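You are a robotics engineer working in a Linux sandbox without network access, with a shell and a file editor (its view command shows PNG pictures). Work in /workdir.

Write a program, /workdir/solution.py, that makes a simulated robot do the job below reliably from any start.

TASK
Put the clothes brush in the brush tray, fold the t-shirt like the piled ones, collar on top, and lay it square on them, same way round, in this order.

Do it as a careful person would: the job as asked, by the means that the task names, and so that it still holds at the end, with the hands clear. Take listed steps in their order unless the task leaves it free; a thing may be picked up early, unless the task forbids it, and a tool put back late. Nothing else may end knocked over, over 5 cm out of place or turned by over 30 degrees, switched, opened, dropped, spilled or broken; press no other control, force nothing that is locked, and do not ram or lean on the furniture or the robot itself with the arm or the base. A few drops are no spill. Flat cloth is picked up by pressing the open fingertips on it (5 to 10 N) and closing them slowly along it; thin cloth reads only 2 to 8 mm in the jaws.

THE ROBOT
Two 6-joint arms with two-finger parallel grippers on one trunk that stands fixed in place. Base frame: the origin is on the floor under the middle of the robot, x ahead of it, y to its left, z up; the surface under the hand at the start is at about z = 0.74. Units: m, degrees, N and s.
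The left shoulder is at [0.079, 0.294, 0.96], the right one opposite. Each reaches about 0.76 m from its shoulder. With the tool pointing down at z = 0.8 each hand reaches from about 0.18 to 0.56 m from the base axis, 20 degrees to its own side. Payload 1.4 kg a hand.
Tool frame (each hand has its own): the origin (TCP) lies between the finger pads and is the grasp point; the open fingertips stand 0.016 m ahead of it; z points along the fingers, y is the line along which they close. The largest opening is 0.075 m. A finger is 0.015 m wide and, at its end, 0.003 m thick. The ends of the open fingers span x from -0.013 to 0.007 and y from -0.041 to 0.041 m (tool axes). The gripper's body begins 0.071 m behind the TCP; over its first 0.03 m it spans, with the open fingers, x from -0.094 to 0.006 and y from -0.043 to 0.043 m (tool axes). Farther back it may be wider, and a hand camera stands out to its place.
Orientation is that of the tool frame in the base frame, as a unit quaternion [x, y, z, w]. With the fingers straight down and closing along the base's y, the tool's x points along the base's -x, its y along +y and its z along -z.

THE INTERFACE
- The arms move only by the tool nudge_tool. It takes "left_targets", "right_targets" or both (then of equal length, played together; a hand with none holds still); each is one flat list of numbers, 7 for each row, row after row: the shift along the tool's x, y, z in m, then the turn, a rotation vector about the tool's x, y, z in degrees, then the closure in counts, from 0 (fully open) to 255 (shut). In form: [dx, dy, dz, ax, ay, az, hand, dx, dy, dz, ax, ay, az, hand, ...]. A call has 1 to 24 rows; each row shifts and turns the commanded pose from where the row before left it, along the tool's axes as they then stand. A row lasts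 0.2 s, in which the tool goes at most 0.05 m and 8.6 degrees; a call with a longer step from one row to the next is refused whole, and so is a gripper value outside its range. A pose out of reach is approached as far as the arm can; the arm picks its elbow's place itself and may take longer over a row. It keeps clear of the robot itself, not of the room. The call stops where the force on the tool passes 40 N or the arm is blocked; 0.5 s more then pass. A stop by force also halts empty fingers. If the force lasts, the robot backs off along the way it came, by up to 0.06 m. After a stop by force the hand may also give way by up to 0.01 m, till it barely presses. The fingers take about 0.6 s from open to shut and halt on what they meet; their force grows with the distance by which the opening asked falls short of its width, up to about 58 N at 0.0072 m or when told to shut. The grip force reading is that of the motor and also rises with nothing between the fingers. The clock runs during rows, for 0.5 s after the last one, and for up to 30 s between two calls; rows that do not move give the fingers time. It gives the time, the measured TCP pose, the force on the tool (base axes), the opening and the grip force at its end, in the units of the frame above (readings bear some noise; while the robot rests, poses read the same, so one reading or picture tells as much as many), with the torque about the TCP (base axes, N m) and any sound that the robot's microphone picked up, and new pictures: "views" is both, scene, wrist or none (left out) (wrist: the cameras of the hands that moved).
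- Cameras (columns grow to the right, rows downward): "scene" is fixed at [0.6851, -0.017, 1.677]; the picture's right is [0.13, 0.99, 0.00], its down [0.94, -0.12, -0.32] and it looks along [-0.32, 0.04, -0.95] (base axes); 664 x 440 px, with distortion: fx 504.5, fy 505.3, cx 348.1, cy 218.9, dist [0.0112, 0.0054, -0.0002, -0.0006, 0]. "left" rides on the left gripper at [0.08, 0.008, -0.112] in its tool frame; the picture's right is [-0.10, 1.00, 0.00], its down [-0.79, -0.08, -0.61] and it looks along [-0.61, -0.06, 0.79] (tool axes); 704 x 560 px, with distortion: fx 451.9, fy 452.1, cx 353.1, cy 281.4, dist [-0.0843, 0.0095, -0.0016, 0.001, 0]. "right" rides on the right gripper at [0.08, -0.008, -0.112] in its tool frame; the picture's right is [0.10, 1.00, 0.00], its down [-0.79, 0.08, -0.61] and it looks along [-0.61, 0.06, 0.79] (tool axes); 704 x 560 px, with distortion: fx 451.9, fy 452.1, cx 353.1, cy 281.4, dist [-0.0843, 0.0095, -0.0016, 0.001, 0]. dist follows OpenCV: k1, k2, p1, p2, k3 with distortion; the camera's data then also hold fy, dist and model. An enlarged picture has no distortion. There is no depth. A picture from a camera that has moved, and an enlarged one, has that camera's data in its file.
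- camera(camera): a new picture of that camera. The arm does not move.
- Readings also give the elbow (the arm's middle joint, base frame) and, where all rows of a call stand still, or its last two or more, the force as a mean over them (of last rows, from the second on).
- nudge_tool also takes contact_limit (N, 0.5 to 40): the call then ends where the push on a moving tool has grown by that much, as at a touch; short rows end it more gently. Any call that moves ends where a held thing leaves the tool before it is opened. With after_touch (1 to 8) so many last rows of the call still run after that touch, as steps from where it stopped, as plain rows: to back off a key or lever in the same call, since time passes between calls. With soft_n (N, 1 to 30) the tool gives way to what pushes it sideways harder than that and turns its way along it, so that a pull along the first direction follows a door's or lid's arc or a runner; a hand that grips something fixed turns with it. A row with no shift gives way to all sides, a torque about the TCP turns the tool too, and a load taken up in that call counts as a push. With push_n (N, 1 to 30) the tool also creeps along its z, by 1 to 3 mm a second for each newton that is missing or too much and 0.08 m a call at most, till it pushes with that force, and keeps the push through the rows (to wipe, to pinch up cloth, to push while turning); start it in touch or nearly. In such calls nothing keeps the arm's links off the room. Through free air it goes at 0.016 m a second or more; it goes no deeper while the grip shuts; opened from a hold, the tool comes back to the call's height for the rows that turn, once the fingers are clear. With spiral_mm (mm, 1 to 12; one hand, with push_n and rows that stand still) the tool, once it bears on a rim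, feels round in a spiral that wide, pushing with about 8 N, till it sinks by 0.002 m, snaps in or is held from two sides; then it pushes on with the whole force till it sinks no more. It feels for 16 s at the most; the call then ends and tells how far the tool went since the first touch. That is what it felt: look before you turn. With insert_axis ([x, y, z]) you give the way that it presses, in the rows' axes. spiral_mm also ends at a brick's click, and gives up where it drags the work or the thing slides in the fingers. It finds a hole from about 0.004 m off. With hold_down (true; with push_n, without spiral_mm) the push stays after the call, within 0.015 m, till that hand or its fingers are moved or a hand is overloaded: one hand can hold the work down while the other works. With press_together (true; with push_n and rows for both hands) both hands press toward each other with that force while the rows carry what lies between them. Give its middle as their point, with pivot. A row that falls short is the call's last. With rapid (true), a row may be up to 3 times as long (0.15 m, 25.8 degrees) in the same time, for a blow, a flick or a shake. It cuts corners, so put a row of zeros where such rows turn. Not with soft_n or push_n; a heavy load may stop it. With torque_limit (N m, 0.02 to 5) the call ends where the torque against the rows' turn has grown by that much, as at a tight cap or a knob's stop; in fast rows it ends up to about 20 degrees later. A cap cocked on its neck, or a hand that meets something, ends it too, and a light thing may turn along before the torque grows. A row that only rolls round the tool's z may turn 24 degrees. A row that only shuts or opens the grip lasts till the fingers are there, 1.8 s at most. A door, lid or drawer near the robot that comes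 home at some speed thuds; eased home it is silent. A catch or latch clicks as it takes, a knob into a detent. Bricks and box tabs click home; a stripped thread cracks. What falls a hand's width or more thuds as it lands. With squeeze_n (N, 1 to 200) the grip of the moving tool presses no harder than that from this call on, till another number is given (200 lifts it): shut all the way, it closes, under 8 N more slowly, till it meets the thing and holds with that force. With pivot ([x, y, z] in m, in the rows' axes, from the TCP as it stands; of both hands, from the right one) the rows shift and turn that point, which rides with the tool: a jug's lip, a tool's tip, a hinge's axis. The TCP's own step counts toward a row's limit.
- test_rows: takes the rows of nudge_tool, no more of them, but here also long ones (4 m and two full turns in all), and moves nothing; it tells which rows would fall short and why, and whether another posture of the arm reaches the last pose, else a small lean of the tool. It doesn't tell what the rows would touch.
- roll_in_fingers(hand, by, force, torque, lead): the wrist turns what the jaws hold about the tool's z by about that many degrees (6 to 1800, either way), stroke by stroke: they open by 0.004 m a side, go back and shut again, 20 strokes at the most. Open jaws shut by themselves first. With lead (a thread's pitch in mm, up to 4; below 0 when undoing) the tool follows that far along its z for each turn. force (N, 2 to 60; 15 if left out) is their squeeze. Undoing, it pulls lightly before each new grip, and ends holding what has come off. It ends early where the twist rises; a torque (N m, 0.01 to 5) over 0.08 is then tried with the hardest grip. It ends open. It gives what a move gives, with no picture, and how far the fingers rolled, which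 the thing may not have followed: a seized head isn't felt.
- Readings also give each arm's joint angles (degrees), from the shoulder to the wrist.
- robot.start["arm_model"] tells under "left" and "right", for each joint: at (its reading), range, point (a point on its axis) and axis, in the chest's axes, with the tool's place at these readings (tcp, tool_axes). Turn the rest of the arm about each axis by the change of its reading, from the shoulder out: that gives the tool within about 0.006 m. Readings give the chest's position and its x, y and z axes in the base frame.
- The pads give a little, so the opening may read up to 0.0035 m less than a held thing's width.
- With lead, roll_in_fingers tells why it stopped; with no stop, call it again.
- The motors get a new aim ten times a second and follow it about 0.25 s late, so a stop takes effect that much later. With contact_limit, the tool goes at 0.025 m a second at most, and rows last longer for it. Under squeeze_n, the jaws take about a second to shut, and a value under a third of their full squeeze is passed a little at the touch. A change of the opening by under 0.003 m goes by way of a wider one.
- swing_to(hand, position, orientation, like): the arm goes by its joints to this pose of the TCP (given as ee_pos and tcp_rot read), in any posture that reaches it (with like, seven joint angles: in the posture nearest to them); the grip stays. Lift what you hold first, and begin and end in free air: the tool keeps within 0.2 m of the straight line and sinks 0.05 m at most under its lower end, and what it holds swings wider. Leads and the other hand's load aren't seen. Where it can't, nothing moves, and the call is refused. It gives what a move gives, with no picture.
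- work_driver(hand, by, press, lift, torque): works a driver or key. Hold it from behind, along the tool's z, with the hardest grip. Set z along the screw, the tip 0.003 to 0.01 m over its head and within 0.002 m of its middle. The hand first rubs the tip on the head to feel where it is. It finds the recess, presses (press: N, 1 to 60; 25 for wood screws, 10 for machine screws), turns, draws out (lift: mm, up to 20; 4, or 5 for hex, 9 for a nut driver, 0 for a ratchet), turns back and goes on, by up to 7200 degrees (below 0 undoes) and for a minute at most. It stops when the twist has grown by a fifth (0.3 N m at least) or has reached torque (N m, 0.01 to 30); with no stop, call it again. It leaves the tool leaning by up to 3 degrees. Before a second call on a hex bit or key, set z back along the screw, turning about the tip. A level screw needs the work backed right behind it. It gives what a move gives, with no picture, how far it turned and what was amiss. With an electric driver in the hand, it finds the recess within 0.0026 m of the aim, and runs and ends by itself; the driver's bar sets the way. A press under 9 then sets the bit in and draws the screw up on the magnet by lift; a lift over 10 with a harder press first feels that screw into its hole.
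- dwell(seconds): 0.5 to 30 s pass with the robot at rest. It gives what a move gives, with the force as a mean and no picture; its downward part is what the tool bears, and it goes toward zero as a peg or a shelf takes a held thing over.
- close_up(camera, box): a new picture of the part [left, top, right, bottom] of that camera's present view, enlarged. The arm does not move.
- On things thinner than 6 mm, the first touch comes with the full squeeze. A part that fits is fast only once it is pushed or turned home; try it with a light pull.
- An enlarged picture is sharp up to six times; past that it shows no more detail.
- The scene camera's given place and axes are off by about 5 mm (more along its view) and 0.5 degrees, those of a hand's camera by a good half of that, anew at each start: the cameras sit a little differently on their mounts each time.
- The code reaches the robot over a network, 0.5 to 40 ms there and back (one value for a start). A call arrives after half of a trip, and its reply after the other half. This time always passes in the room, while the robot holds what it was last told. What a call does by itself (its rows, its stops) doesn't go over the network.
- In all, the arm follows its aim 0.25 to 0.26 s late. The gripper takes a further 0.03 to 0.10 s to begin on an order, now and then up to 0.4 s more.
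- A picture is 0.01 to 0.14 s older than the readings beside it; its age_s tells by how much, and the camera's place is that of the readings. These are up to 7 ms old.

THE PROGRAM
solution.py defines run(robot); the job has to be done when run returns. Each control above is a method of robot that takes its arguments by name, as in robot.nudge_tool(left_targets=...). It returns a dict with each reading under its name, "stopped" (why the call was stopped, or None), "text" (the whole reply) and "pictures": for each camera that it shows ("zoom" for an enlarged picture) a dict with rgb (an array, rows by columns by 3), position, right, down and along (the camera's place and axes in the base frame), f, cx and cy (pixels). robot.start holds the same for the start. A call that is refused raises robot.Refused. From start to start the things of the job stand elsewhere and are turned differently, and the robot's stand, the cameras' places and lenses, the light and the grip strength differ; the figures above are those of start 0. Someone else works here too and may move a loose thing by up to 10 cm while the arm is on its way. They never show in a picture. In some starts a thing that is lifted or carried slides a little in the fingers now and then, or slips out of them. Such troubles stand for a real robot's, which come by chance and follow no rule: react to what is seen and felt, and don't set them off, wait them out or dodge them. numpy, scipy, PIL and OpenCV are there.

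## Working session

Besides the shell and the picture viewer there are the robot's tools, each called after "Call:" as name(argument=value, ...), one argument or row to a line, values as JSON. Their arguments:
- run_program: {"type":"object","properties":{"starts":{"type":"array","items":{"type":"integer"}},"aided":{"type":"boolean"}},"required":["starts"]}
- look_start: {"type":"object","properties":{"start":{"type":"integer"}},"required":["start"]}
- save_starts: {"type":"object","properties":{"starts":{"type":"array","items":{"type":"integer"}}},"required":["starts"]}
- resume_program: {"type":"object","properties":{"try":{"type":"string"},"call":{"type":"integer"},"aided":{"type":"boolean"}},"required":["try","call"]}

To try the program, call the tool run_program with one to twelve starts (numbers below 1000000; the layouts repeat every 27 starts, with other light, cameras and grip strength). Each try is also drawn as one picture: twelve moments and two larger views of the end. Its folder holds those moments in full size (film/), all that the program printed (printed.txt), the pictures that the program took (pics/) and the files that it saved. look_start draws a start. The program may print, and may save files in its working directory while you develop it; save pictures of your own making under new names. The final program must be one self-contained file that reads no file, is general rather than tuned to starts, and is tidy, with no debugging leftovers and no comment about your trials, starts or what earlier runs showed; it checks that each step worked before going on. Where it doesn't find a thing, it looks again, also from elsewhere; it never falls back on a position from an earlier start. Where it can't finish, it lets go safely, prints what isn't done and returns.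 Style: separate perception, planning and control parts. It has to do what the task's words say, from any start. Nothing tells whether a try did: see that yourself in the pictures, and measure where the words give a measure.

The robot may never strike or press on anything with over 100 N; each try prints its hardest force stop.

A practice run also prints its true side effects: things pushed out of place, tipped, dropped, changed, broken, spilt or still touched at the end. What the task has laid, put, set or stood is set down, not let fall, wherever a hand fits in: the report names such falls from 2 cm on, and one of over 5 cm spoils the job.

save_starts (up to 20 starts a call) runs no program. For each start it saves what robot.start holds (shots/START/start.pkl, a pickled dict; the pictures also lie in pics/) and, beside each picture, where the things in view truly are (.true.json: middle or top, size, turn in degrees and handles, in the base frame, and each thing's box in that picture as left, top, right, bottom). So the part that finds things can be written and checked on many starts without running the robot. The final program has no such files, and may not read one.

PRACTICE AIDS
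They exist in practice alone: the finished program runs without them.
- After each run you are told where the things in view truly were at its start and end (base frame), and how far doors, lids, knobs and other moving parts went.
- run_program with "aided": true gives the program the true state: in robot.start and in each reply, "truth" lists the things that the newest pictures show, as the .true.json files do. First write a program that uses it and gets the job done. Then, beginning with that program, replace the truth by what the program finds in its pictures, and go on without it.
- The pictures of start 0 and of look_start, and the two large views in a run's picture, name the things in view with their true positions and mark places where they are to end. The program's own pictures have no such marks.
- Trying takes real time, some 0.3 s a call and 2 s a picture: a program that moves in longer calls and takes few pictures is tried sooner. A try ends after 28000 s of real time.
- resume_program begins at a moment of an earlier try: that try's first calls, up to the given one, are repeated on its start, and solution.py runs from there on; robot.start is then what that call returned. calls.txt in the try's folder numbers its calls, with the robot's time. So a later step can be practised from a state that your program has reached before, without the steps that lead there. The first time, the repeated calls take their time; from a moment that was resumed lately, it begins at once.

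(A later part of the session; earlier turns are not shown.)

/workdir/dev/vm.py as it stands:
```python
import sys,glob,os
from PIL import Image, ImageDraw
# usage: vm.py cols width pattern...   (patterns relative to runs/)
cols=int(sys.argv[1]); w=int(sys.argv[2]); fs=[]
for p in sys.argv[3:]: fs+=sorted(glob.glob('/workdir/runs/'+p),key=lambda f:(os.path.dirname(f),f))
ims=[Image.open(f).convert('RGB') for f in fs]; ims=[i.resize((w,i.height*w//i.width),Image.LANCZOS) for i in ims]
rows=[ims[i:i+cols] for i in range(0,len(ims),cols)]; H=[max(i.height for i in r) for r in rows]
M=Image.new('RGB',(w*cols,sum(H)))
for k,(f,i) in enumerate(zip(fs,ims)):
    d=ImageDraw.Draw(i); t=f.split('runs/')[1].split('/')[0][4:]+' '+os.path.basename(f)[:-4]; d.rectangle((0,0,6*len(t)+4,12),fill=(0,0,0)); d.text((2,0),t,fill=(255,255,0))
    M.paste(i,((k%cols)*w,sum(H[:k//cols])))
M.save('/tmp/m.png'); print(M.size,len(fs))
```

View /workdir/runs/065_start206/film.png

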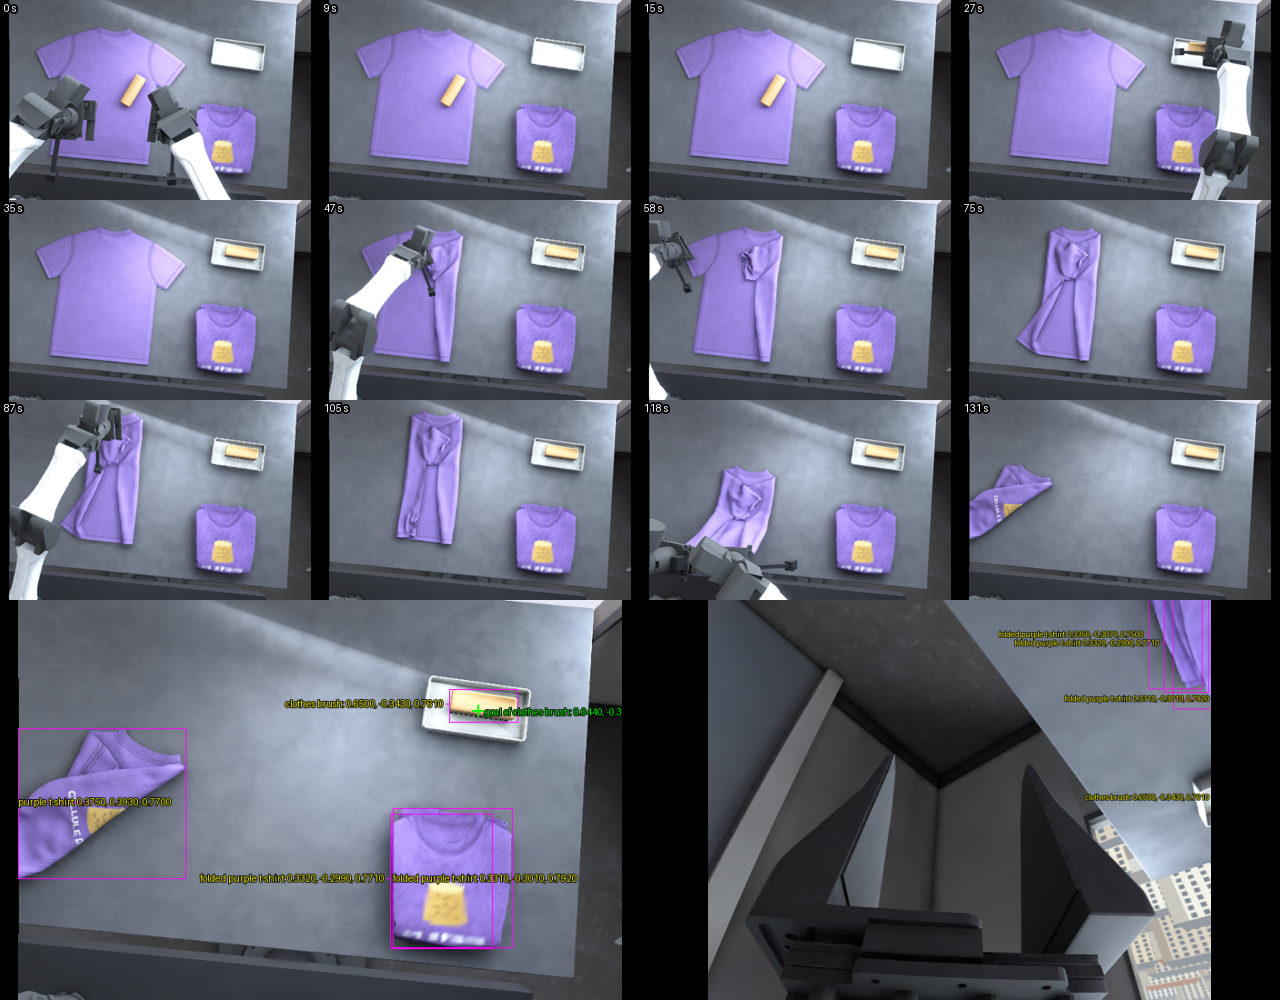

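```bash
cd /workdir; python3 dev/vm.py 3 560 '065_start206/pics/111_left.png' '065_start206/pics/112_right.png' '065_start206/pics/120_scene.png' '065_start206/pics/128_scene.png' '065_start206/pics/130_left.png' '065_start206/pics/107_scene.png'
```

```text
(1680, 890) 6
```

View /tmp/m.png

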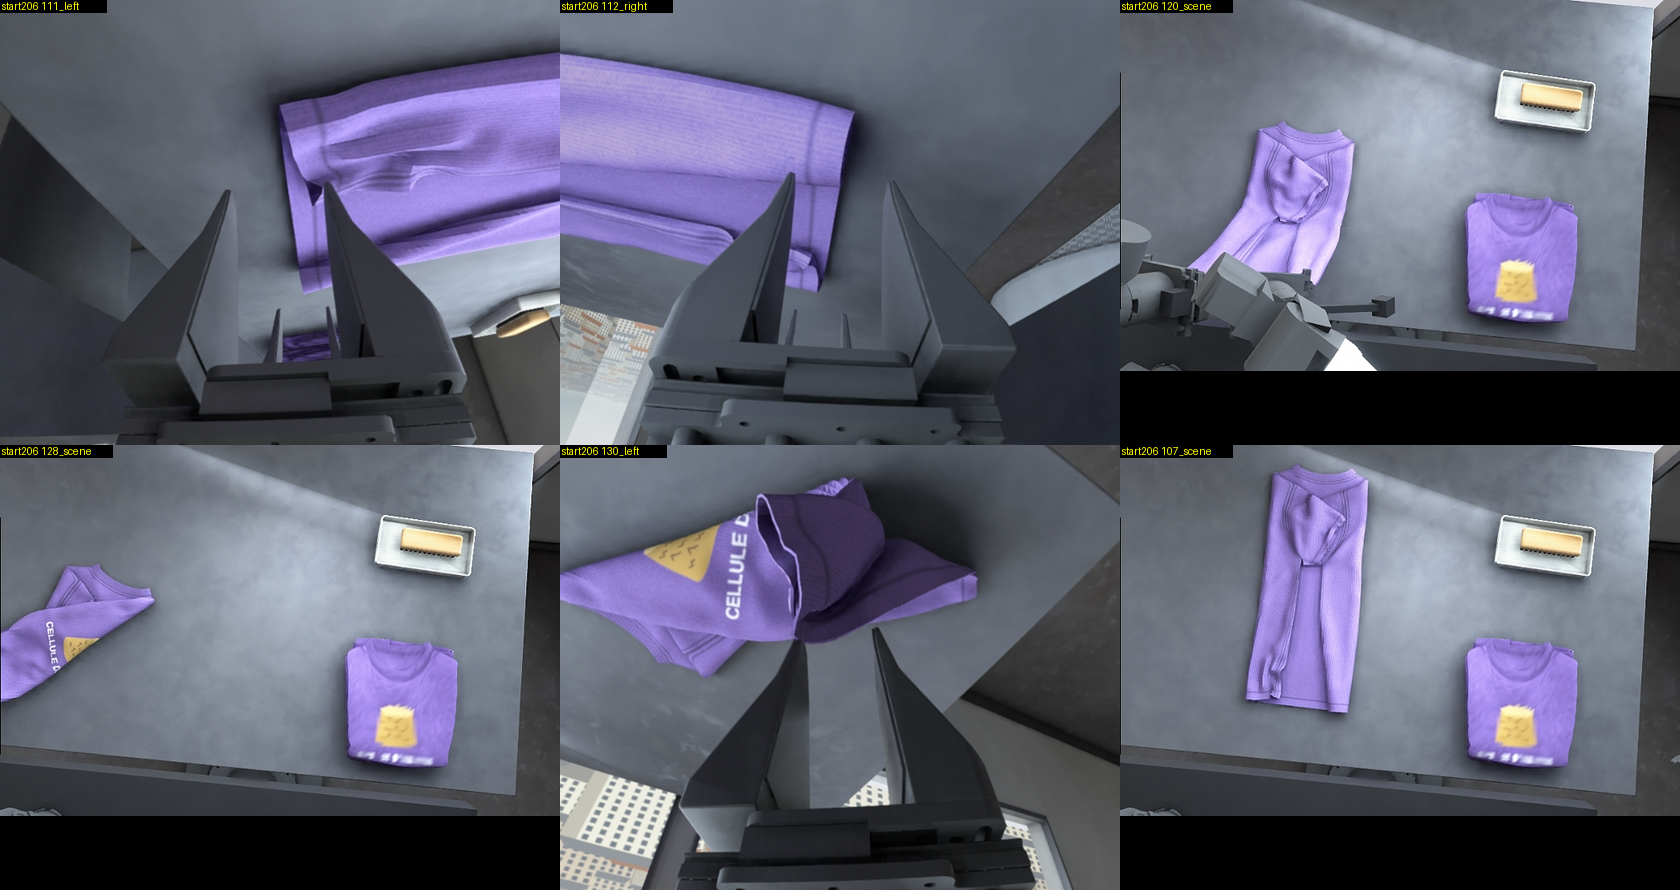

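```bash
cd /workdir; cat src/0_head.py; cat src/3_ctl.py
```

```text
"""Put the clothes brush in its tray, fold the t-shirt and lay it on the pile.

The shirt lies face down with its collar away from the robot. Its sides are
folded in by the cuffs and its hem is folded up to the collar. The packet is
then spun half round on the table and turned over onto the pile, so that it
ends face up with the collar at the far side, like the piled ones.

Lengths are in metres and angles in degrees, in the robot's base frame.
"""
import contextlib
import functools
import itertools
from collections import namedtuple

import cv2
import numpy as np
from scipy import ndimage
from scipy.optimize import least_squares
from scipy.spatial.transform import Rotation

TABLE = 0.74
BRUSH_SIZE = (0.12, 0.042)
BRUSH_TOP = 0.779
TRAY_SIZE = (0.19, 0.10)
TRAY_TOP = 0.765
PILE_TOP = 0.802
# Left halves of outlines, as (distance towards the collar, distance to the left):
# a piled shirt's from its middle, the flat shirt's from the middle of its hem.
PILE_HALF = [(-0.122, 0.0), (-0.117, 0.09), (-0.04, 0.101), (0.07, 0.106), (0.111, 0.088),
             (0.111, 0.0)]
SHIRT_HALF = [(0.0, 0.0), (0.0, 0.182), (0.295, 0.183), (0.28, 0.222), (0.385, 0.28),
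              (0.458, 0.158), (0.488, 0.07), (0.503, 0.057), (0.486, 0.0)]
CUFF = (0.34, 0.255)    # the middle of the left cuff
CUFF_SLANT = 30         # between a cuff's edge and the shirt's length
HALF_WIDTH = 0.097      # to fold the shirt to; it widens to that of the piled ones when lifted

CARRY = 0.045           # lifted by this much, the brush just clears the rim of the tray
SAG = 0.02              # how far it may slide down in the jaws and still be held
EASY_REACH = 0.57       # this far ahead, it can be picked up whichever way it lies
FULL_GAP = 0.075
CLOTH_GAP = 0.001       # shut jaws read more than this with cloth between them
BRUSH_GAP = 0.025       # and more than this with the brush
PRESS = 6               # newtons on cloth that is being pinched
TIP = 0.016             # the fingertips stand this far ahead of the TCP
# How far a hand (three wrist joints, TCP) and the scene camera (turn, shift) tend to be off.
HAND_SPREADS = [3, 2, 3, 0.005, 0.005, 0.005]
SCENE_SPREADS = [0.4, 0.4, 0.4, 0.004, 0.004, 0.009]


class Failed(Exception):
    """A step could not be done."""


# ---------------------------------------------------------------- geometry

def vec(*values):
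    return np.array(values, float)


UP = vec(0, 0, 1)
FLAT = vec(1, 1, 0)


def unit(v):
    return v / np.linalg.norm(v, axis=-1, keepdims=True)


def towards(heading):
    return vec(np.cos(np.radians(heading)), np.sin(np.radians(heading)), 0)


def heading_of(v):
    return np.degrees(np.arctan2(v[1], v[0]))


def wrapped(angle, period=360):
    return (angle + period / 2) % period - period / 2


def at_height(point, z):
    return vec(point[0], point[1], z)


def corners(xs, ys, zs):
    return np.array(list(itertools.product(xs, ys, zs)), float)


def turn_about(axis, angle):
    return Rotation.from_rotvec(unit(axis) * angle, degrees=True).as_matrix()


def rigid(turn, pivot, shift=0.0):
    """The 4x4 motion that turns by a rotation vector about `pivot` and then shifts."""
    motion = np.eye(4)
    motion[:3, :3] = Rotation.from_rotvec(turn, degrees=True).as_matrix()
    motion[:3, 3] = pivot - motion[:3, :3] @ pivot + shift
    return motion


def moved(motion, points):
    return points @ motion[:3, :3].T + motion[:3, 3]


def turn_between(first, second):
    """Rotation vector from one orientation to another, in the first one's axes."""
    return Rotation.from_matrix(first.T @ second).as_rotvec(degrees=True)


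def between(first, second, share):
    """The orientation that lies this share of the way from one to another."""
    turn = Rotation.from_rotvec(share * turn_between(first, second), degrees=True)
    return first @ turn.as_matrix()


def tool(yaw, lean=0.0, side=0.0):
    """Fingers down and closing across `yaw`; `lean` points them along it, `side` to its left."""
    turn = Rotation.from_euler("ZXY", [yaw, side, -lean], degrees=True)
    return turn.as_matrix() @ np.diag([-1.0, 1.0, -1.0])


class Place(namedtuple("Place", "x y heading")):
    """Where a thing lies on the table."""

    def at(self, ahead=0.0, left=0.0, z=TABLE):
        return vec(self.x, self.y, z) + ahead * self.ahead + left * self.left

    def local(self, points):
        """How far ahead and how far to the left the points are."""
        return (points - self.at()) @ self.ahead, (points - self.at()) @ self.left

    def shifted(self, shift):
        return Place(self.x + shift[0], self.y + shift[1], self.heading)

    def distance(self, other):
        return np.hypot(self.x - other.x, self.y - other.y)

    @property
    def ahead(self):
        return towards(self.heading)

    @property
    def left(self):
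        return towards(self.heading + 90)


# ----------------------------------------------------------------- control

class Hand:
    """One hand: where it is and where it has been told to go (its aim).

    Both are true poses; the robot's readings and commands differ by the arm's errors.
    """

    def __init__(self, name, start):
        self.name = name
        self.side = 1 if name == "left" else -1
        self.arm = Arm(start["arm_model"][name], vec(*start["chest position"]))
        self.read(start)
        self.aim = Waypoint(self.pos, self.rot, min(self.gap, FULL_GAP))

    def read(self, reply):
        self.reading = (vec(*reply[f"{self.name}_ee_pos"]),
                        Rotation.from_quat(reply[f"{self.name}_tcp_rot"]).as_matrix())
        self.gap = reply[f"{self.name}_finger_gap"]
        self.elbow = vec(*reply[f"{self.name}_elbow"])
        self.pos, self.rot = self.arm.true_pose(*self.reading)

    def allow_for(self, errors):
        """From now on, reckon with these errors of the arm."""
        command = self.arm.command_for(*self.aim[:2])
        self.arm.errors = errors
        self.aim = Waypoint(*self.arm.true_pose(*command), self.aim.gap)
        self.pos, self.rot = self.arm.true_pose(*self.reading)

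    def allowing_for_lag(self, target):
        """The aim that brings the hand to `target`, going by how it trails its aim now."""
        return target + np.clip(0.8 * (self.aim.pos - self.pos), -0.012, 0.012)

    def shifted_to(self, pos, gap=None):
        """The waypoint at `pos` that turns the hand as little as its reach allows."""
        return Waypoint(pos, self.arm.within_reach(pos, self.aim.rot), gap)

    def row_to(self, pose):
        """The nudge_tool row from the aim to `pose`, which becomes the aim."""
        start, axes = self.arm.command_for(*self.aim[:2])
        end, rot = self.arm.command_for(*pose[:2])
        row = [*axes.T @ (end - start), *turn_between(axes, rot),
               round(255 * (1 - pose.gap / FULL_GAP))]
        self.aim = pose
        return [float(value) for value in row]

    def gripper_parts(self):
        """Corners of convex parts that cover the fingers and the gripper's front."""
        parts = [corners((-0.09, 0.006), (-0.05, 0.05), (-0.066, -0.09))]
        for side in (-1, 1):
            face = side * (self.gap / 2 - 0.001)
            parts.append(np.vstack([
                corners((-0.013, 0.007), (face, face + side * 0.005), [TIP]),
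                corners((-0.035, 0.012), (face, face + side * 0.028), [-0.055]),
                corners((-0.06, 0.006), (face, face + side * 0.028), [-0.075])]))
        return [self.pos + part @ self.rot.T for part in parts]

    def arm_parts(self):
        """The same for the rest of the hand, its camera and the arm."""
        parts = [corners((-0.095, 0.01), (-0.05, 0.05), (-0.07, -0.27)),
                 corners((0.0, 0.11), (-0.025, 0.025), (-0.09, -0.15))]
        parts = [self.pos + part @ self.rot.T for part in parts]
        joints = [self.arm.base, self.elbow, self.pos + self.rot @ (self.arm.wrist * 1.4)]
        cube = corners(*[(-0.04, 0.04)] * 3)
        return parts + [np.vstack([a + cube, b + cube]) for a, b in itertools.pairwise(joints)]


class Rig:
    """Moves both hands and takes the pictures."""

    def __init__(self, robot):
        self.robot = robot
        self.left, self.right = Hand("left", robot.start), Hand("right", robot.start)
        self.hands = (self.left, self.right)
        self.scene_correction = np.eye(4)

    def read(self, reply):
        for hand in self.hands:
            hand.read(reply)
        return reply

    def look(self, through=None):
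        """A view from the camera of the hand `through`, or else from the scene camera."""
        name = through.name if through else "scene"
        obstacles = []
        for hand in self.hands:
            obstacles += hand.gripper_parts() + ([] if hand is through else hand.arm_parts())
        correction = (through.arm.displacement(*through.reading, through.arm.errors) if through
                      else self.scene_correction)
        return View(self.robot.camera(camera=name)["pictures"][name], correction, obstacles)

    def move(self, paths, step=0.04, hold=0, **options):
        """Take the hands through their waypoints together; False if they were stopped."""
        poses = {hand: [hand.aim] for hand in paths}
        for waypoints in zip(*paths.values()):
            legs = {}
            for hand, waypoint in zip(paths, waypoints):
                start = poses[hand][-1]
                end = Waypoint(*(old if new is None else new for old, new in zip(start, waypoint)))
                legs[hand] = (start, end)
            count = 1 + int(max(max(np.linalg.norm(end.pos - start.pos) / step,
                                    np.linalg.norm(turn_between(start.rot, end.rot)) / 7.5)
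                                for start, end in legs.values()))
            for hand, (start, end) in legs.items():
                poses[hand] += [Waypoint(start.pos + share * (end.pos - start.pos),
                                         between(start.rot, end.rot, share),
                                         start.gap + share * (end.gap - start.gap))
                                for share in np.arange(1, count + 1) / count]
        poses = {hand: path[1:] + path[-1:] * hold for hand, path in poses.items()}
        for first in range(0, max(map(len, poses.values())), 24):
            rows = {f"{hand.name}_targets": [value for pose in path[first:first + 24]
                                             for value in hand.row_to(pose)]
                    for hand, path in poses.items()}
            reply = self.read(self.robot.nudge_tool(**rows, **options))
            if reply["stopped"] or any(np.linalg.norm(hand.pos - hand.aim.pos) > 0.05
                                       for hand in paths):
                for hand in paths:
                    hand.aim = Waypoint(hand.pos, hand.rot, hand.aim.gap)
                return False
        return True

    def press(self, paths, force, step=0.04):
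        """Follow the paths while pushing down on the table with `force`."""
        down = unit(sum(-hand.aim.rot[2] for hand in paths))
        done = self.move(paths, step, push_n=force, insert_axis=down.tolist())
        for hand in paths:
            hand.aim = hand.aim._replace(pos=at_height(hand.aim.pos, hand.pos[2]))
        return done

    def set_gap(self, hands, gap, **options):
        self.move({hand: [Waypoint(gap=gap)] for hand in hands}, **options)

    def fly(self, hand, pos, rot):
        """Swing an empty hand through free air; this also resets its aim exactly."""
        rot = hand.arm.within_reach(pos, rot)
        command = hand.arm.command_for(pos, rot)
        like = np.zeros(7)
        like[hand.arm.turning] = hand.arm.joints(*command)
        try:
            self.read(self.robot.swing_to(
                hand=hand.name, position=command[0].tolist(), like=like.tolist(),
                orientation=Rotation.from_matrix(command[1]).as_quat().tolist()))
            hand.aim = Waypoint(pos, rot, hand.aim.gap)
        except self.robot.Refused:
            self.move({hand: [Waypoint(pos, rot)]})
        if np.linalg.norm(hand.pos - pos) > 0.04:
            hand.aim = Waypoint(hand.pos, hand.rot, hand.aim.gap)
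            raise Failed(f"the {hand.name} arm was stopped on its way")

    def rise(self, hands, height=0.88):
        """Take hands straight up, clear of everything on the table."""
        targets = {hand: at_height(hand.aim.pos, height)
                   for hand in hands if hand.aim.pos[2] < height}
        if targets:
            self.move({hand: [hand.shifted_to(pos)] for hand, pos in targets.items()})

    def seize(self, hand):
        """Shut the jaws on the brush and lift it at once, so that no cloth is caught with it."""
        hand.aim = hand.aim._replace(gap=0.0)
        lifts = np.cumsum([1.5, 0.5, 0.5, 0.5, 2, 5, 9, 13, 13]) / 1000
        self.move({hand: [Waypoint(hand.aim.pos + lift * UP) for lift in lifts]}, squeeze_n=20)
        return hand.gap > BRUSH_GAP

    def unhand(self, hand):
        """Let go of the brush and draw the fingers back along their length.

        On the way, the lower finger of a tilted hand stands the brush up on its bristles.
        """
        self.set_gap([hand], 0.05, hold=1, squeeze_n=200)
        _, closing, along = hand.aim.rot.T
        aside = hand.aim.pos + 0.05 * closing[2] * closing
        gap = min(0.06 + 0.025 * abs(closing[2]), FULL_GAP)
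        for pos, step in ((aside, 0.005), (aside - 0.06 * along, 0.02)):
            self.move({hand: [hand.shifted_to(pos, gap)]}, step)

    def park(self, *hands):
        """Take hands out to their sides, where they hide nothing from the scene camera."""
        self.rise(hands)
        for hand in hands:
            spot = vec(0.24, hand.side * 0.54, 0.95)
            if np.linalg.norm(hand.pos - spot) > 0.03:
                self.fly(hand, spot, tool(hand.side * 45, 10))

    def look_at(self, spot):
        """A view of a spot on the table from the nearer hand, which is then parked again."""
        hand = self.left if spot[1] > 0 else self.right
        self.fly(hand, *lookout(hand.arm, spot))
        view = self.look(hand)
        self.park(hand)
        return view

    def touch_down(self, targets):
        """Take hands slowly down to these points, and press on till they sink no further."""
        for lift in (0.018, 0.006):
            self.move({hand: [Waypoint(hand.allowing_for_lag(target + lift * UP))]
                       for hand, target in targets.items()}, step=0.008)
        for _ in range(4):
            heights = {hand: hand.pos[2] for hand in targets}
            self.press({hand: [Waypoint()] * 4 for hand in targets}, PRESS)
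            if all(heights[hand] - hand.pos[2] < 0.005 for hand in targets):
                break

    def pinch(self, pinches):
        """Take an edge of cloth with each of the hands; False, with open hands, if one misses."""
        for hand, pinch in pinches.items():
            self.fly(hand, pinch.tcp + vec(0.03, 0, 0.08) - 0.07 * pinch.rot[:, 2], pinch.rot)
        self.move({hand: [Waypoint(pinch.tcp + (0.03 + pinch.style.thickness) * UP, pinch.rot,
                                   pinch.style.gap)] for hand, pinch in pinches.items()})
        pinches = {hand: self.sharpen(hand, pinch) for hand, pinch in pinches.items()}
        self.touch_down({hand: pinch.tcp for hand, pinch in pinches.items()})
        paths = {}
        for hand, (_, inward, _, style, _) in pinches.items():
            paths[hand] = [Waypoint()] * 4 + [
                Waypoint(hand.aim.pos + share * style.scoop * style.gap / 2 * inward,
                         gap=(1 - share) * style.gap) for share in (0.25, 0.5, 0.75, 1, 1)]
        self.press(paths, PRESS)
        if self.holding(pinches):
            return True
        self.release(pinches)
        return False

    def slide(self, hand, path):
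        """Press the open fingertips on the cloth under the start of the path, and follow it."""
        first = path[0]
        self.fly(hand, first.pos + 0.12 * UP, first.rot)
        self.move({hand: [Waypoint(first.pos + 0.035 * UP, gap=0.06)]})
        self.touch_down({hand: first.pos})
        offset = hand.aim.pos - first.pos
        self.press({hand: [Waypoint()] * 3
                    + [Waypoint(pos + offset, rot) for pos, rot, _ in path[1:]]}, 5, 0.008)
        self.park(hand)

    def sharpen(self, hand, pinch):
        """The pinch, moved to where the hand's own camera shows the cloth's edges."""
        view, edge, lift = self.look(hand), pinch.edge, pinch.style.thickness / 2 * UP
        if pinch.flank:
            point, inward = pinch.flank
            edge = edge + edge_shift(view, point + lift, inward)
        return pinch._replace(edge=edge + edge_shift(view, edge + lift, pinch.inward))

    @staticmethod
    def holding(hands):
        return all(hand.gap > CLOTH_GAP for hand in hands)

    def release(self, hands):
        """Let go of cloth and take the hands away."""
        self.set_gap(hands, 0.028, hold=1)
        self.rise(hands, max(hand.aim.pos[2] for hand in hands) + 0.07)
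        self.park(*hands)

    def lower(self, hand):
        """Take a hand down till it, or what it holds, touches something."""
        pos = at_height(hand.aim.pos, BRUSH_TOP)
        self.move({hand: [hand.shifted_to(pos)]}, contact_limit=12)

    def let_go(self):
        """Set down whatever the hands hold, and take them away."""
        with contextlib.suppress(Failed, self.robot.Refused):
            for hand in self.hands:
                if hand.aim.gap == 0 and self.holding([hand]):
                    self.lower(hand)
        with contextlib.suppress(Failed, self.robot.Refused):
            self.set_gap(self.hands, 0.06, hold=1, squeeze_n=200)
            self.park(*self.hands)
```

```bash
cd /workdir; cat src/4_job.py
```

```text
# ------------------------------------------------------------------- steps

class Job:
    """The steps of the task, and what has been seen of the things so far."""

    # Where each hand studies the flat shirt from: (towards the collar, to the left, yaw).
    STUDY = dict(left=((0.2, 0.2, 25), (0.24, -0.08, -25), (0.1, 0.13, -90)),
                 right=((0.1, -0.15, 90), (0.18, -0.26, 25), (0.36, -0.36, 75)))

    def __init__(self, robot):
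        self.rig = Rig(robot)
        self.brush = self.tray = self.pile = self.shirt = self.packet = None

    # Looking

    def locate(self, name, shape, near, span, swing, likely=None):
        """Find a thing with the scene camera, or else with a hand's, round its likeliest place."""
        middle = shape.outline(likely or near)[0].mean(0)
        for shift in (None, (0, 0), (0.1, 0), (-0.1, 0), (0, 0.15), (0, -0.15)):
            view = self.rig.look_at(middle + vec(*shift, 0)) if shift else self.rig.look()
            place = self.find(shape, view, near, span, swing)
            if place:
                return place
        raise Failed(f"the {name} was not found")

    def find(self, shape, view, *where):
        if shape is BRUSH:      # the print on the pile has the colour of wood
            view.hide(PILE.outline(self.pile)[0])
        return shape.find(view, *where)

    def observe(self, centre):
        """The cloth round `centre`; the hands' cameras add what the scene camera misses."""
        views = [self.rig.look()]
        patch = Patch(views, centre)
        while len(views) < 4 and (len(patch.unseen) > 12 or not len(patch.points)):
            gap = patch.unseen.mean(0) if len(patch.unseen) else centre
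            views.append(self.rig.look_at(gap))
            patch = Patch(views, centre)
        if len(patch.points) < 1000:
            raise Failed("the t-shirt was not found")
        return patch

    def survey(self):
        self.rig.park(*self.rig.hands)
        self.shirt = self.locate("t-shirt", SHIRT, Place(0.25, 0.2, 0), 0.12, 30)
        self.calibrate()
        self.pile = self.locate("pile", PILE, Place(0.38, -0.24, 0), 0.18, 30)
        self.tray = self.locate("tray", TRAY, Place(0.62, -0.22, 90), 0.2, 90)
        self.brush = self.locate("brush", BRUSH, Place(0.48, 0.1, 0), 0.25, 90)

    def calibrate(self):
        """Learn how the hands and the scene camera are off, from views of the flat shirt."""
        rig = self.rig
        view = rig.look()
        eye = view.eye
        shots = [Shot(view, lambda errors: rigid(errors[12:15], eye, errors[15:18]))]
        parts = {rig.left: slice(0, 6), rig.right: slice(6, 12)}
        for hand, part in parts.items():
            for ahead, left, yaw in self.STUDY[hand.name]:
                rig.fly(hand, self.shirt.at(ahead, left, 0.92), tool(self.shirt.heading + yaw, 10))
                shots.append(Shot(rig.look(hand), lambda errors, arm=hand.arm, pose=hand.reading,
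                                  part=part: arm.displacement(*pose, errors[part])))
            rig.park(hand)
        errors = calibrate(shots, self.shirt, 2 * HAND_SPREADS + SCENE_SPREADS)
        if errors is not None:
            rig.scene_correction = shots[0].correction(errors)
            for hand, part in parts.items():
                hand.allow_for(errors[part])

    # The brush

    def stow_brush(self):
        """Put the brush in its tray, again if it slips or the tray is moved meanwhile."""
        rig = self.rig
        for _ in range(6):
            if plan_pick(rig.right.arm, self.brush, self.tray):
                self.carry_brush(rig.right, self.tray, is_tray=True)
            else:
                self.carry_brush(rig.left, Place(0.42, 0.04, 20), is_tray=False)
            rig.park(*rig.hands)
            self.tray = self.locate("tray", TRAY, self.tray, 0.15, 90)
            self.brush = self.locate("brush", BRUSH, Place(0.52, -0.06, 0), 0.36, 90, self.tray)
            ahead, left = self.tray.local(self.brush.at())
            if (abs(ahead) < 0.04 and abs(left) < 0.03
                    and abs(wrapped(self.brush.heading - self.tray.heading, 180)) < 28):
                return
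        raise Failed("the brush did not stay in the tray")

    def carry_brush(self, hand, target, is_tray):
        """Take the brush to the tray, or to a place from which the other hand can."""
        rig = self.rig
        first = self.reach_for_brush(hand, target)
        above_hold = hand.pos[2] - first.height if first else 0.0
        if not (first and rig.seize(hand)):
            rig.set_gap([hand], 0.06, squeeze_n=200)
            return
        hold, path = first, []
        for _ in range(5):
            if not path:
                last = plan_set_down(hand.arm, target, first)[1]
                if not last:
                    raise Failed("the tray is out of reach")
                end = last.over(target, first)
                path = carry_path(hand.arm, hand.aim.pos, end, hold, last, self.pile)
            leg, path = path[:4], path[4:]
            if not rig.move({hand: leg}) or hand.gap < BRUSH_GAP:
                break
            seen = TRAY.follow(rig.look(), target) if is_tray else target
            if seen is not target:
                target, hold, path = seen, Hold.of(hand.aim.rot), []
            elif not path:
                rig.move({hand: [Waypoint(hand.allowing_for_lag(end + 0.03 * UP), last.rot)]})
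                end = hand.allowing_for_lag(end + (above_hold - 0.003) * UP)
                rig.move({hand: [Waypoint(end)]}, step=0.015)
                break
        else:
            rig.lower(hand)
        rig.unhand(hand)

    def reach_for_brush(self, hand, target):
        """Put the open jaws round the brush's back; gives the hold, or None if that failed."""
        brush, hold = self.sight_brush(hand, target)
        if not brush:
            return None
        grip = brush.at(z=hold.height)
        rot = hand.arm.within_reach(grip, hold.rot)
        for short in (0.02, 0.0):
            pos = hand.allowing_for_lag(grip - short * rot[:, 2])
            if not self.rig.move({hand: [Waypoint(pos, rot, 0.064)]}, step=0.02):
                return None
        if hand.pos[2] - hand.aim.pos[2] > 0.004:   # a fingertip stands on the cloth
            self.rig.move({hand: [Waypoint(at_height(hand.aim.pos, hand.pos[2] + 0.006))]})
        return hold

    def sight_brush(self, hand, target):
        """Hover before the brush till the hand's camera shows it where it was expected.

        Gives its place as that hand sees it, and the hold; (None, None) if it is lost.
        """
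        rig, place = self.rig, self.brush
        for _ in range(3):
            hold = plan_pick(hand.arm, place, target)
            if not hold:
                break
            hover = place.at(z=hold.height + 0.01) - 0.05 * hold.rot[:, 2]
            rig.rise([hand])
            rig.fly(hand, at_height(hover, 0.9), hold.rot)
            rig.move({hand: [Waypoint(hover, hand.arm.within_reach(hover, hold.rot), FULL_GAP)]})
            seen = self.find(BRUSH, rig.look(hand), place, 0.13, 60)
            if not seen:
                break
            turned = seen.heading - place.heading
            if seen.distance(place) < 0.035 and abs(turned) < 12:
                # This slanting view tells small shifts along the brush poorly.
                doubt = np.clip(place.local(seen.at())[0], -0.014, 0.014) * place.ahead
                return seen.shifted(-doubt), hold._replace(yaw=hold.yaw + turned)
            place = seen
        return None, None

    # Folding

    def fold_shirt(self):
        self.fold_sleeve(-1, SHIRT)
        self.fold_sleeve(1, SHIRT_LEFT)
        self.fold_hem(self.tuck_sides())

    def fold_sleeve(self, side, outline):
        """Fold one side in, by carrying its cuff over to the middle of the back."""
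        rig, hand = self.rig, self.rig.left
        for style in CUFF_PINCH.attempts():
            shirt = self.shirt = self.locate("t-shirt", outline, self.shirt, 0.12, 20)
            yaw = shirt.heading + side * CUFF_SLANT
            cuff = Pinch.plan(hand.arm, shirt.at(CUFF[0], side * CUFF[1]),
                              towards(yaw - side * 90), tool(yaw, 20), style)
            if rig.pinch({hand: cuff}):
                tip = shirt.at(CUFF[0] + 0.03, -side * 0.022, TABLE + 0.022)
                rot = tool(shirt.heading - side * CUFF_SLANT, 25)
                rig.move({hand: arc_path(hand.arm, hand.aim, tip, rot, 0.09)}, step=0.03)
                rig.release([hand])
                if not rig.look().shows_cloth(cuff.edge + 0.02 * cuff.inward):
                    return
        raise Failed("a sleeve could not be folded in")

    def measure_strip(self):
        """The shirt with its sides folded in; its place is taken from its upper part."""
        shirt = self.shirt
        patch = self.observe(shirt.at(0.25, 0, TABLE + 0.008))
        middles = [(patch.extent(shirt.at(ahead), shirt.left)
                    - patch.extent(shirt.at(ahead), -shirt.left)) / 2
                   for ahead in np.arange(0.24, 0.44, 0.02)]
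        hem = 0.1 - patch.extent(shirt.at(0.1), -shirt.ahead, 0.04)
        self.shirt = shirt.shifted(hem * shirt.ahead
                                   + np.clip(np.median(middles), -0.025, 0.025) * shirt.left)
        return patch

    def tuck_sides(self):
        """Slide the hem clear of the robot's stand; fold in what still sticks out at the sides."""
        rig, hand = self.rig, self.rig.left
        for _ in range(7):
            patch, shirt = self.measure_strip(), self.shirt
            if shirt.x < 0.245:
                way = (0.27 - shirt.x) * shirt.ahead
                rig.slide(hand, slide_path(hand.arm, shirt.at(0.38, 0, TABLE + 0.022), way))
                continue
            tuck = plan_tuck(hand.arm, patch, shirt)
            if not tuck:
                return patch
            pinch, tip, rot, height = tuck
            if rig.pinch({hand: pinch}):
                rig.move({hand: arc_path(hand.arm, hand.aim, tip, rot, height)}, step=0.03)
                rig.release([hand])
        return self.measure_strip()

    def fold_hem(self, patch):
        """Lift the hem with both hands, which draws the collar into reach, and lay it on that."""
        rig = self.rig
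        for style in HEM_PINCH.attempts():
            shirt = self.shirt
            if rig.pinch(plan_corners(rig.hands, patch, shirt, shirt.ahead, style)):
                break
            patch = self.measure_strip()
        else:
            raise Failed("the hem could not be pinched")
        half = (rig.left.aim.pos - rig.right.aim.pos) @ shirt.left / 2
        lefts = {hand: hand.side * min(half, 0.09) for hand in rig.hands}
        lift = 0.255 - shirt.x
        self.carry_edge(lefts, [(shirt, lift, z) for z in (0.86, 0.96, 1.04)])
        neck = lift + 0.275
        neck += edge_shift(rig.look(), shirt.at(neck), -shirt.ahead, 0.08) @ shirt.ahead
        self.carry_edge(lefts, [(shirt, lift + 0.035, 0.96), (shirt, lift + 0.085, 0.895),
                                (shirt, neck - 0.085, 0.85), (shirt, neck, 0.795)])
        rig.release(rig.hands)
        self.packet = shirt.shifted((neck - 0.09) * shirt.ahead)
        length, width = self.measure_packet()[1:]
        if length > 0.33 or width > 0.3:
            raise Failed("the hem did not stay on the collar")

    def carry_edge(self, lefts, stations, step=0.04):
        """Carry an edge through the stations, each hand this far to their left."""
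        paths = {hand: paired_path(hand.arm, hand.side, left, stations)
                 for hand, left in lefts.items()}
        if not (self.rig.move(paths, step) and self.rig.holding(lefts)):
            raise Failed("the t-shirt was not carried to the end of its way")

    def measure_packet(self):
        """The folded shirt, its length and its width."""
        patch = self.observe(self.packet.at(z=TABLE + 0.014))
        self.packet, length, width = patch.rectangle(self.packet.heading)
        return patch, length, width

    # Stacking

    def stack_shirt(self):
        self.pile = self.locate("pile", PILE, self.pile, 0.132, 40)
        self.spin_packet()
        self.lay_packet()
        view = self.rig.look().hide(TRAY.outline(self.tray)[0])
        if overhang(view, self.pile).max() > 0.035:
            raise Failed("it stands out beyond the pile")

    def spin_packet(self):
        """Press on the packet and turn it on the table till its collar points at the robot."""
        rig, hand = self.rig, self.rig.left
        goal = Place(0.345, max(self.pile.y + 0.29, 0.06), 180)
        for _ in range(4):
            packet = self.packet
            turn = wrapped(goal.heading - packet.heading + 90) - 90
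            if abs(turn) < 15 and packet.distance(goal) < 0.06:
                return
            rig.slide(hand, slide_path(hand.arm, packet.at(z=TABLE + 0.025),
                                       goal.at() - packet.at(), turn + np.sign(turn) * 18))
            self.packet = goal
            self.measure_packet()
        raise Failed("the folded t-shirt did not turn round")

    def lay_packet(self):
        """Lift the packet by its fold and lay it over onto the pile, collar first."""
        rig = self.rig
        for style in FOLD_PINCH.attempts():
            patch, length, _ = self.measure_packet()
            packet = self.packet._replace(heading=self.packet.heading - 180)
            fold = packet.shifted(length / 2 * packet.ahead)
            if rig.pinch(plan_corners(rig.hands, patch, fold, -packet.ahead, style)):
                break
        else:
            raise Failed("the folded t-shirt could not be pinched")
        lefts = {hand: packet.local(hand.aim.pos)[1] + hand.side * 0.002 for hand in rig.hands}
        self.pile = PILE.follow(rig.look(), self.pile)
        self.carry_edge(lefts, turnover_stations(packet, length, self.pile), step=0.048)
        rig.release(rig.hands)


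def run(robot):
    job = Job(robot)
    steps = [("putting the brush in its tray", job.stow_brush),
             ("folding the t-shirt", job.fold_shirt),
             ("laying it square on the pile", job.stack_shirt)]
    try:
        job.survey()
        while steps:
            steps[0][1]()
            del steps[0]
    except (Failed, robot.Refused) as trouble:
        print(f"Not done: {', '.join(name for name, _ in steps)} ({trouble}).")
        job.rig.let_go()
```

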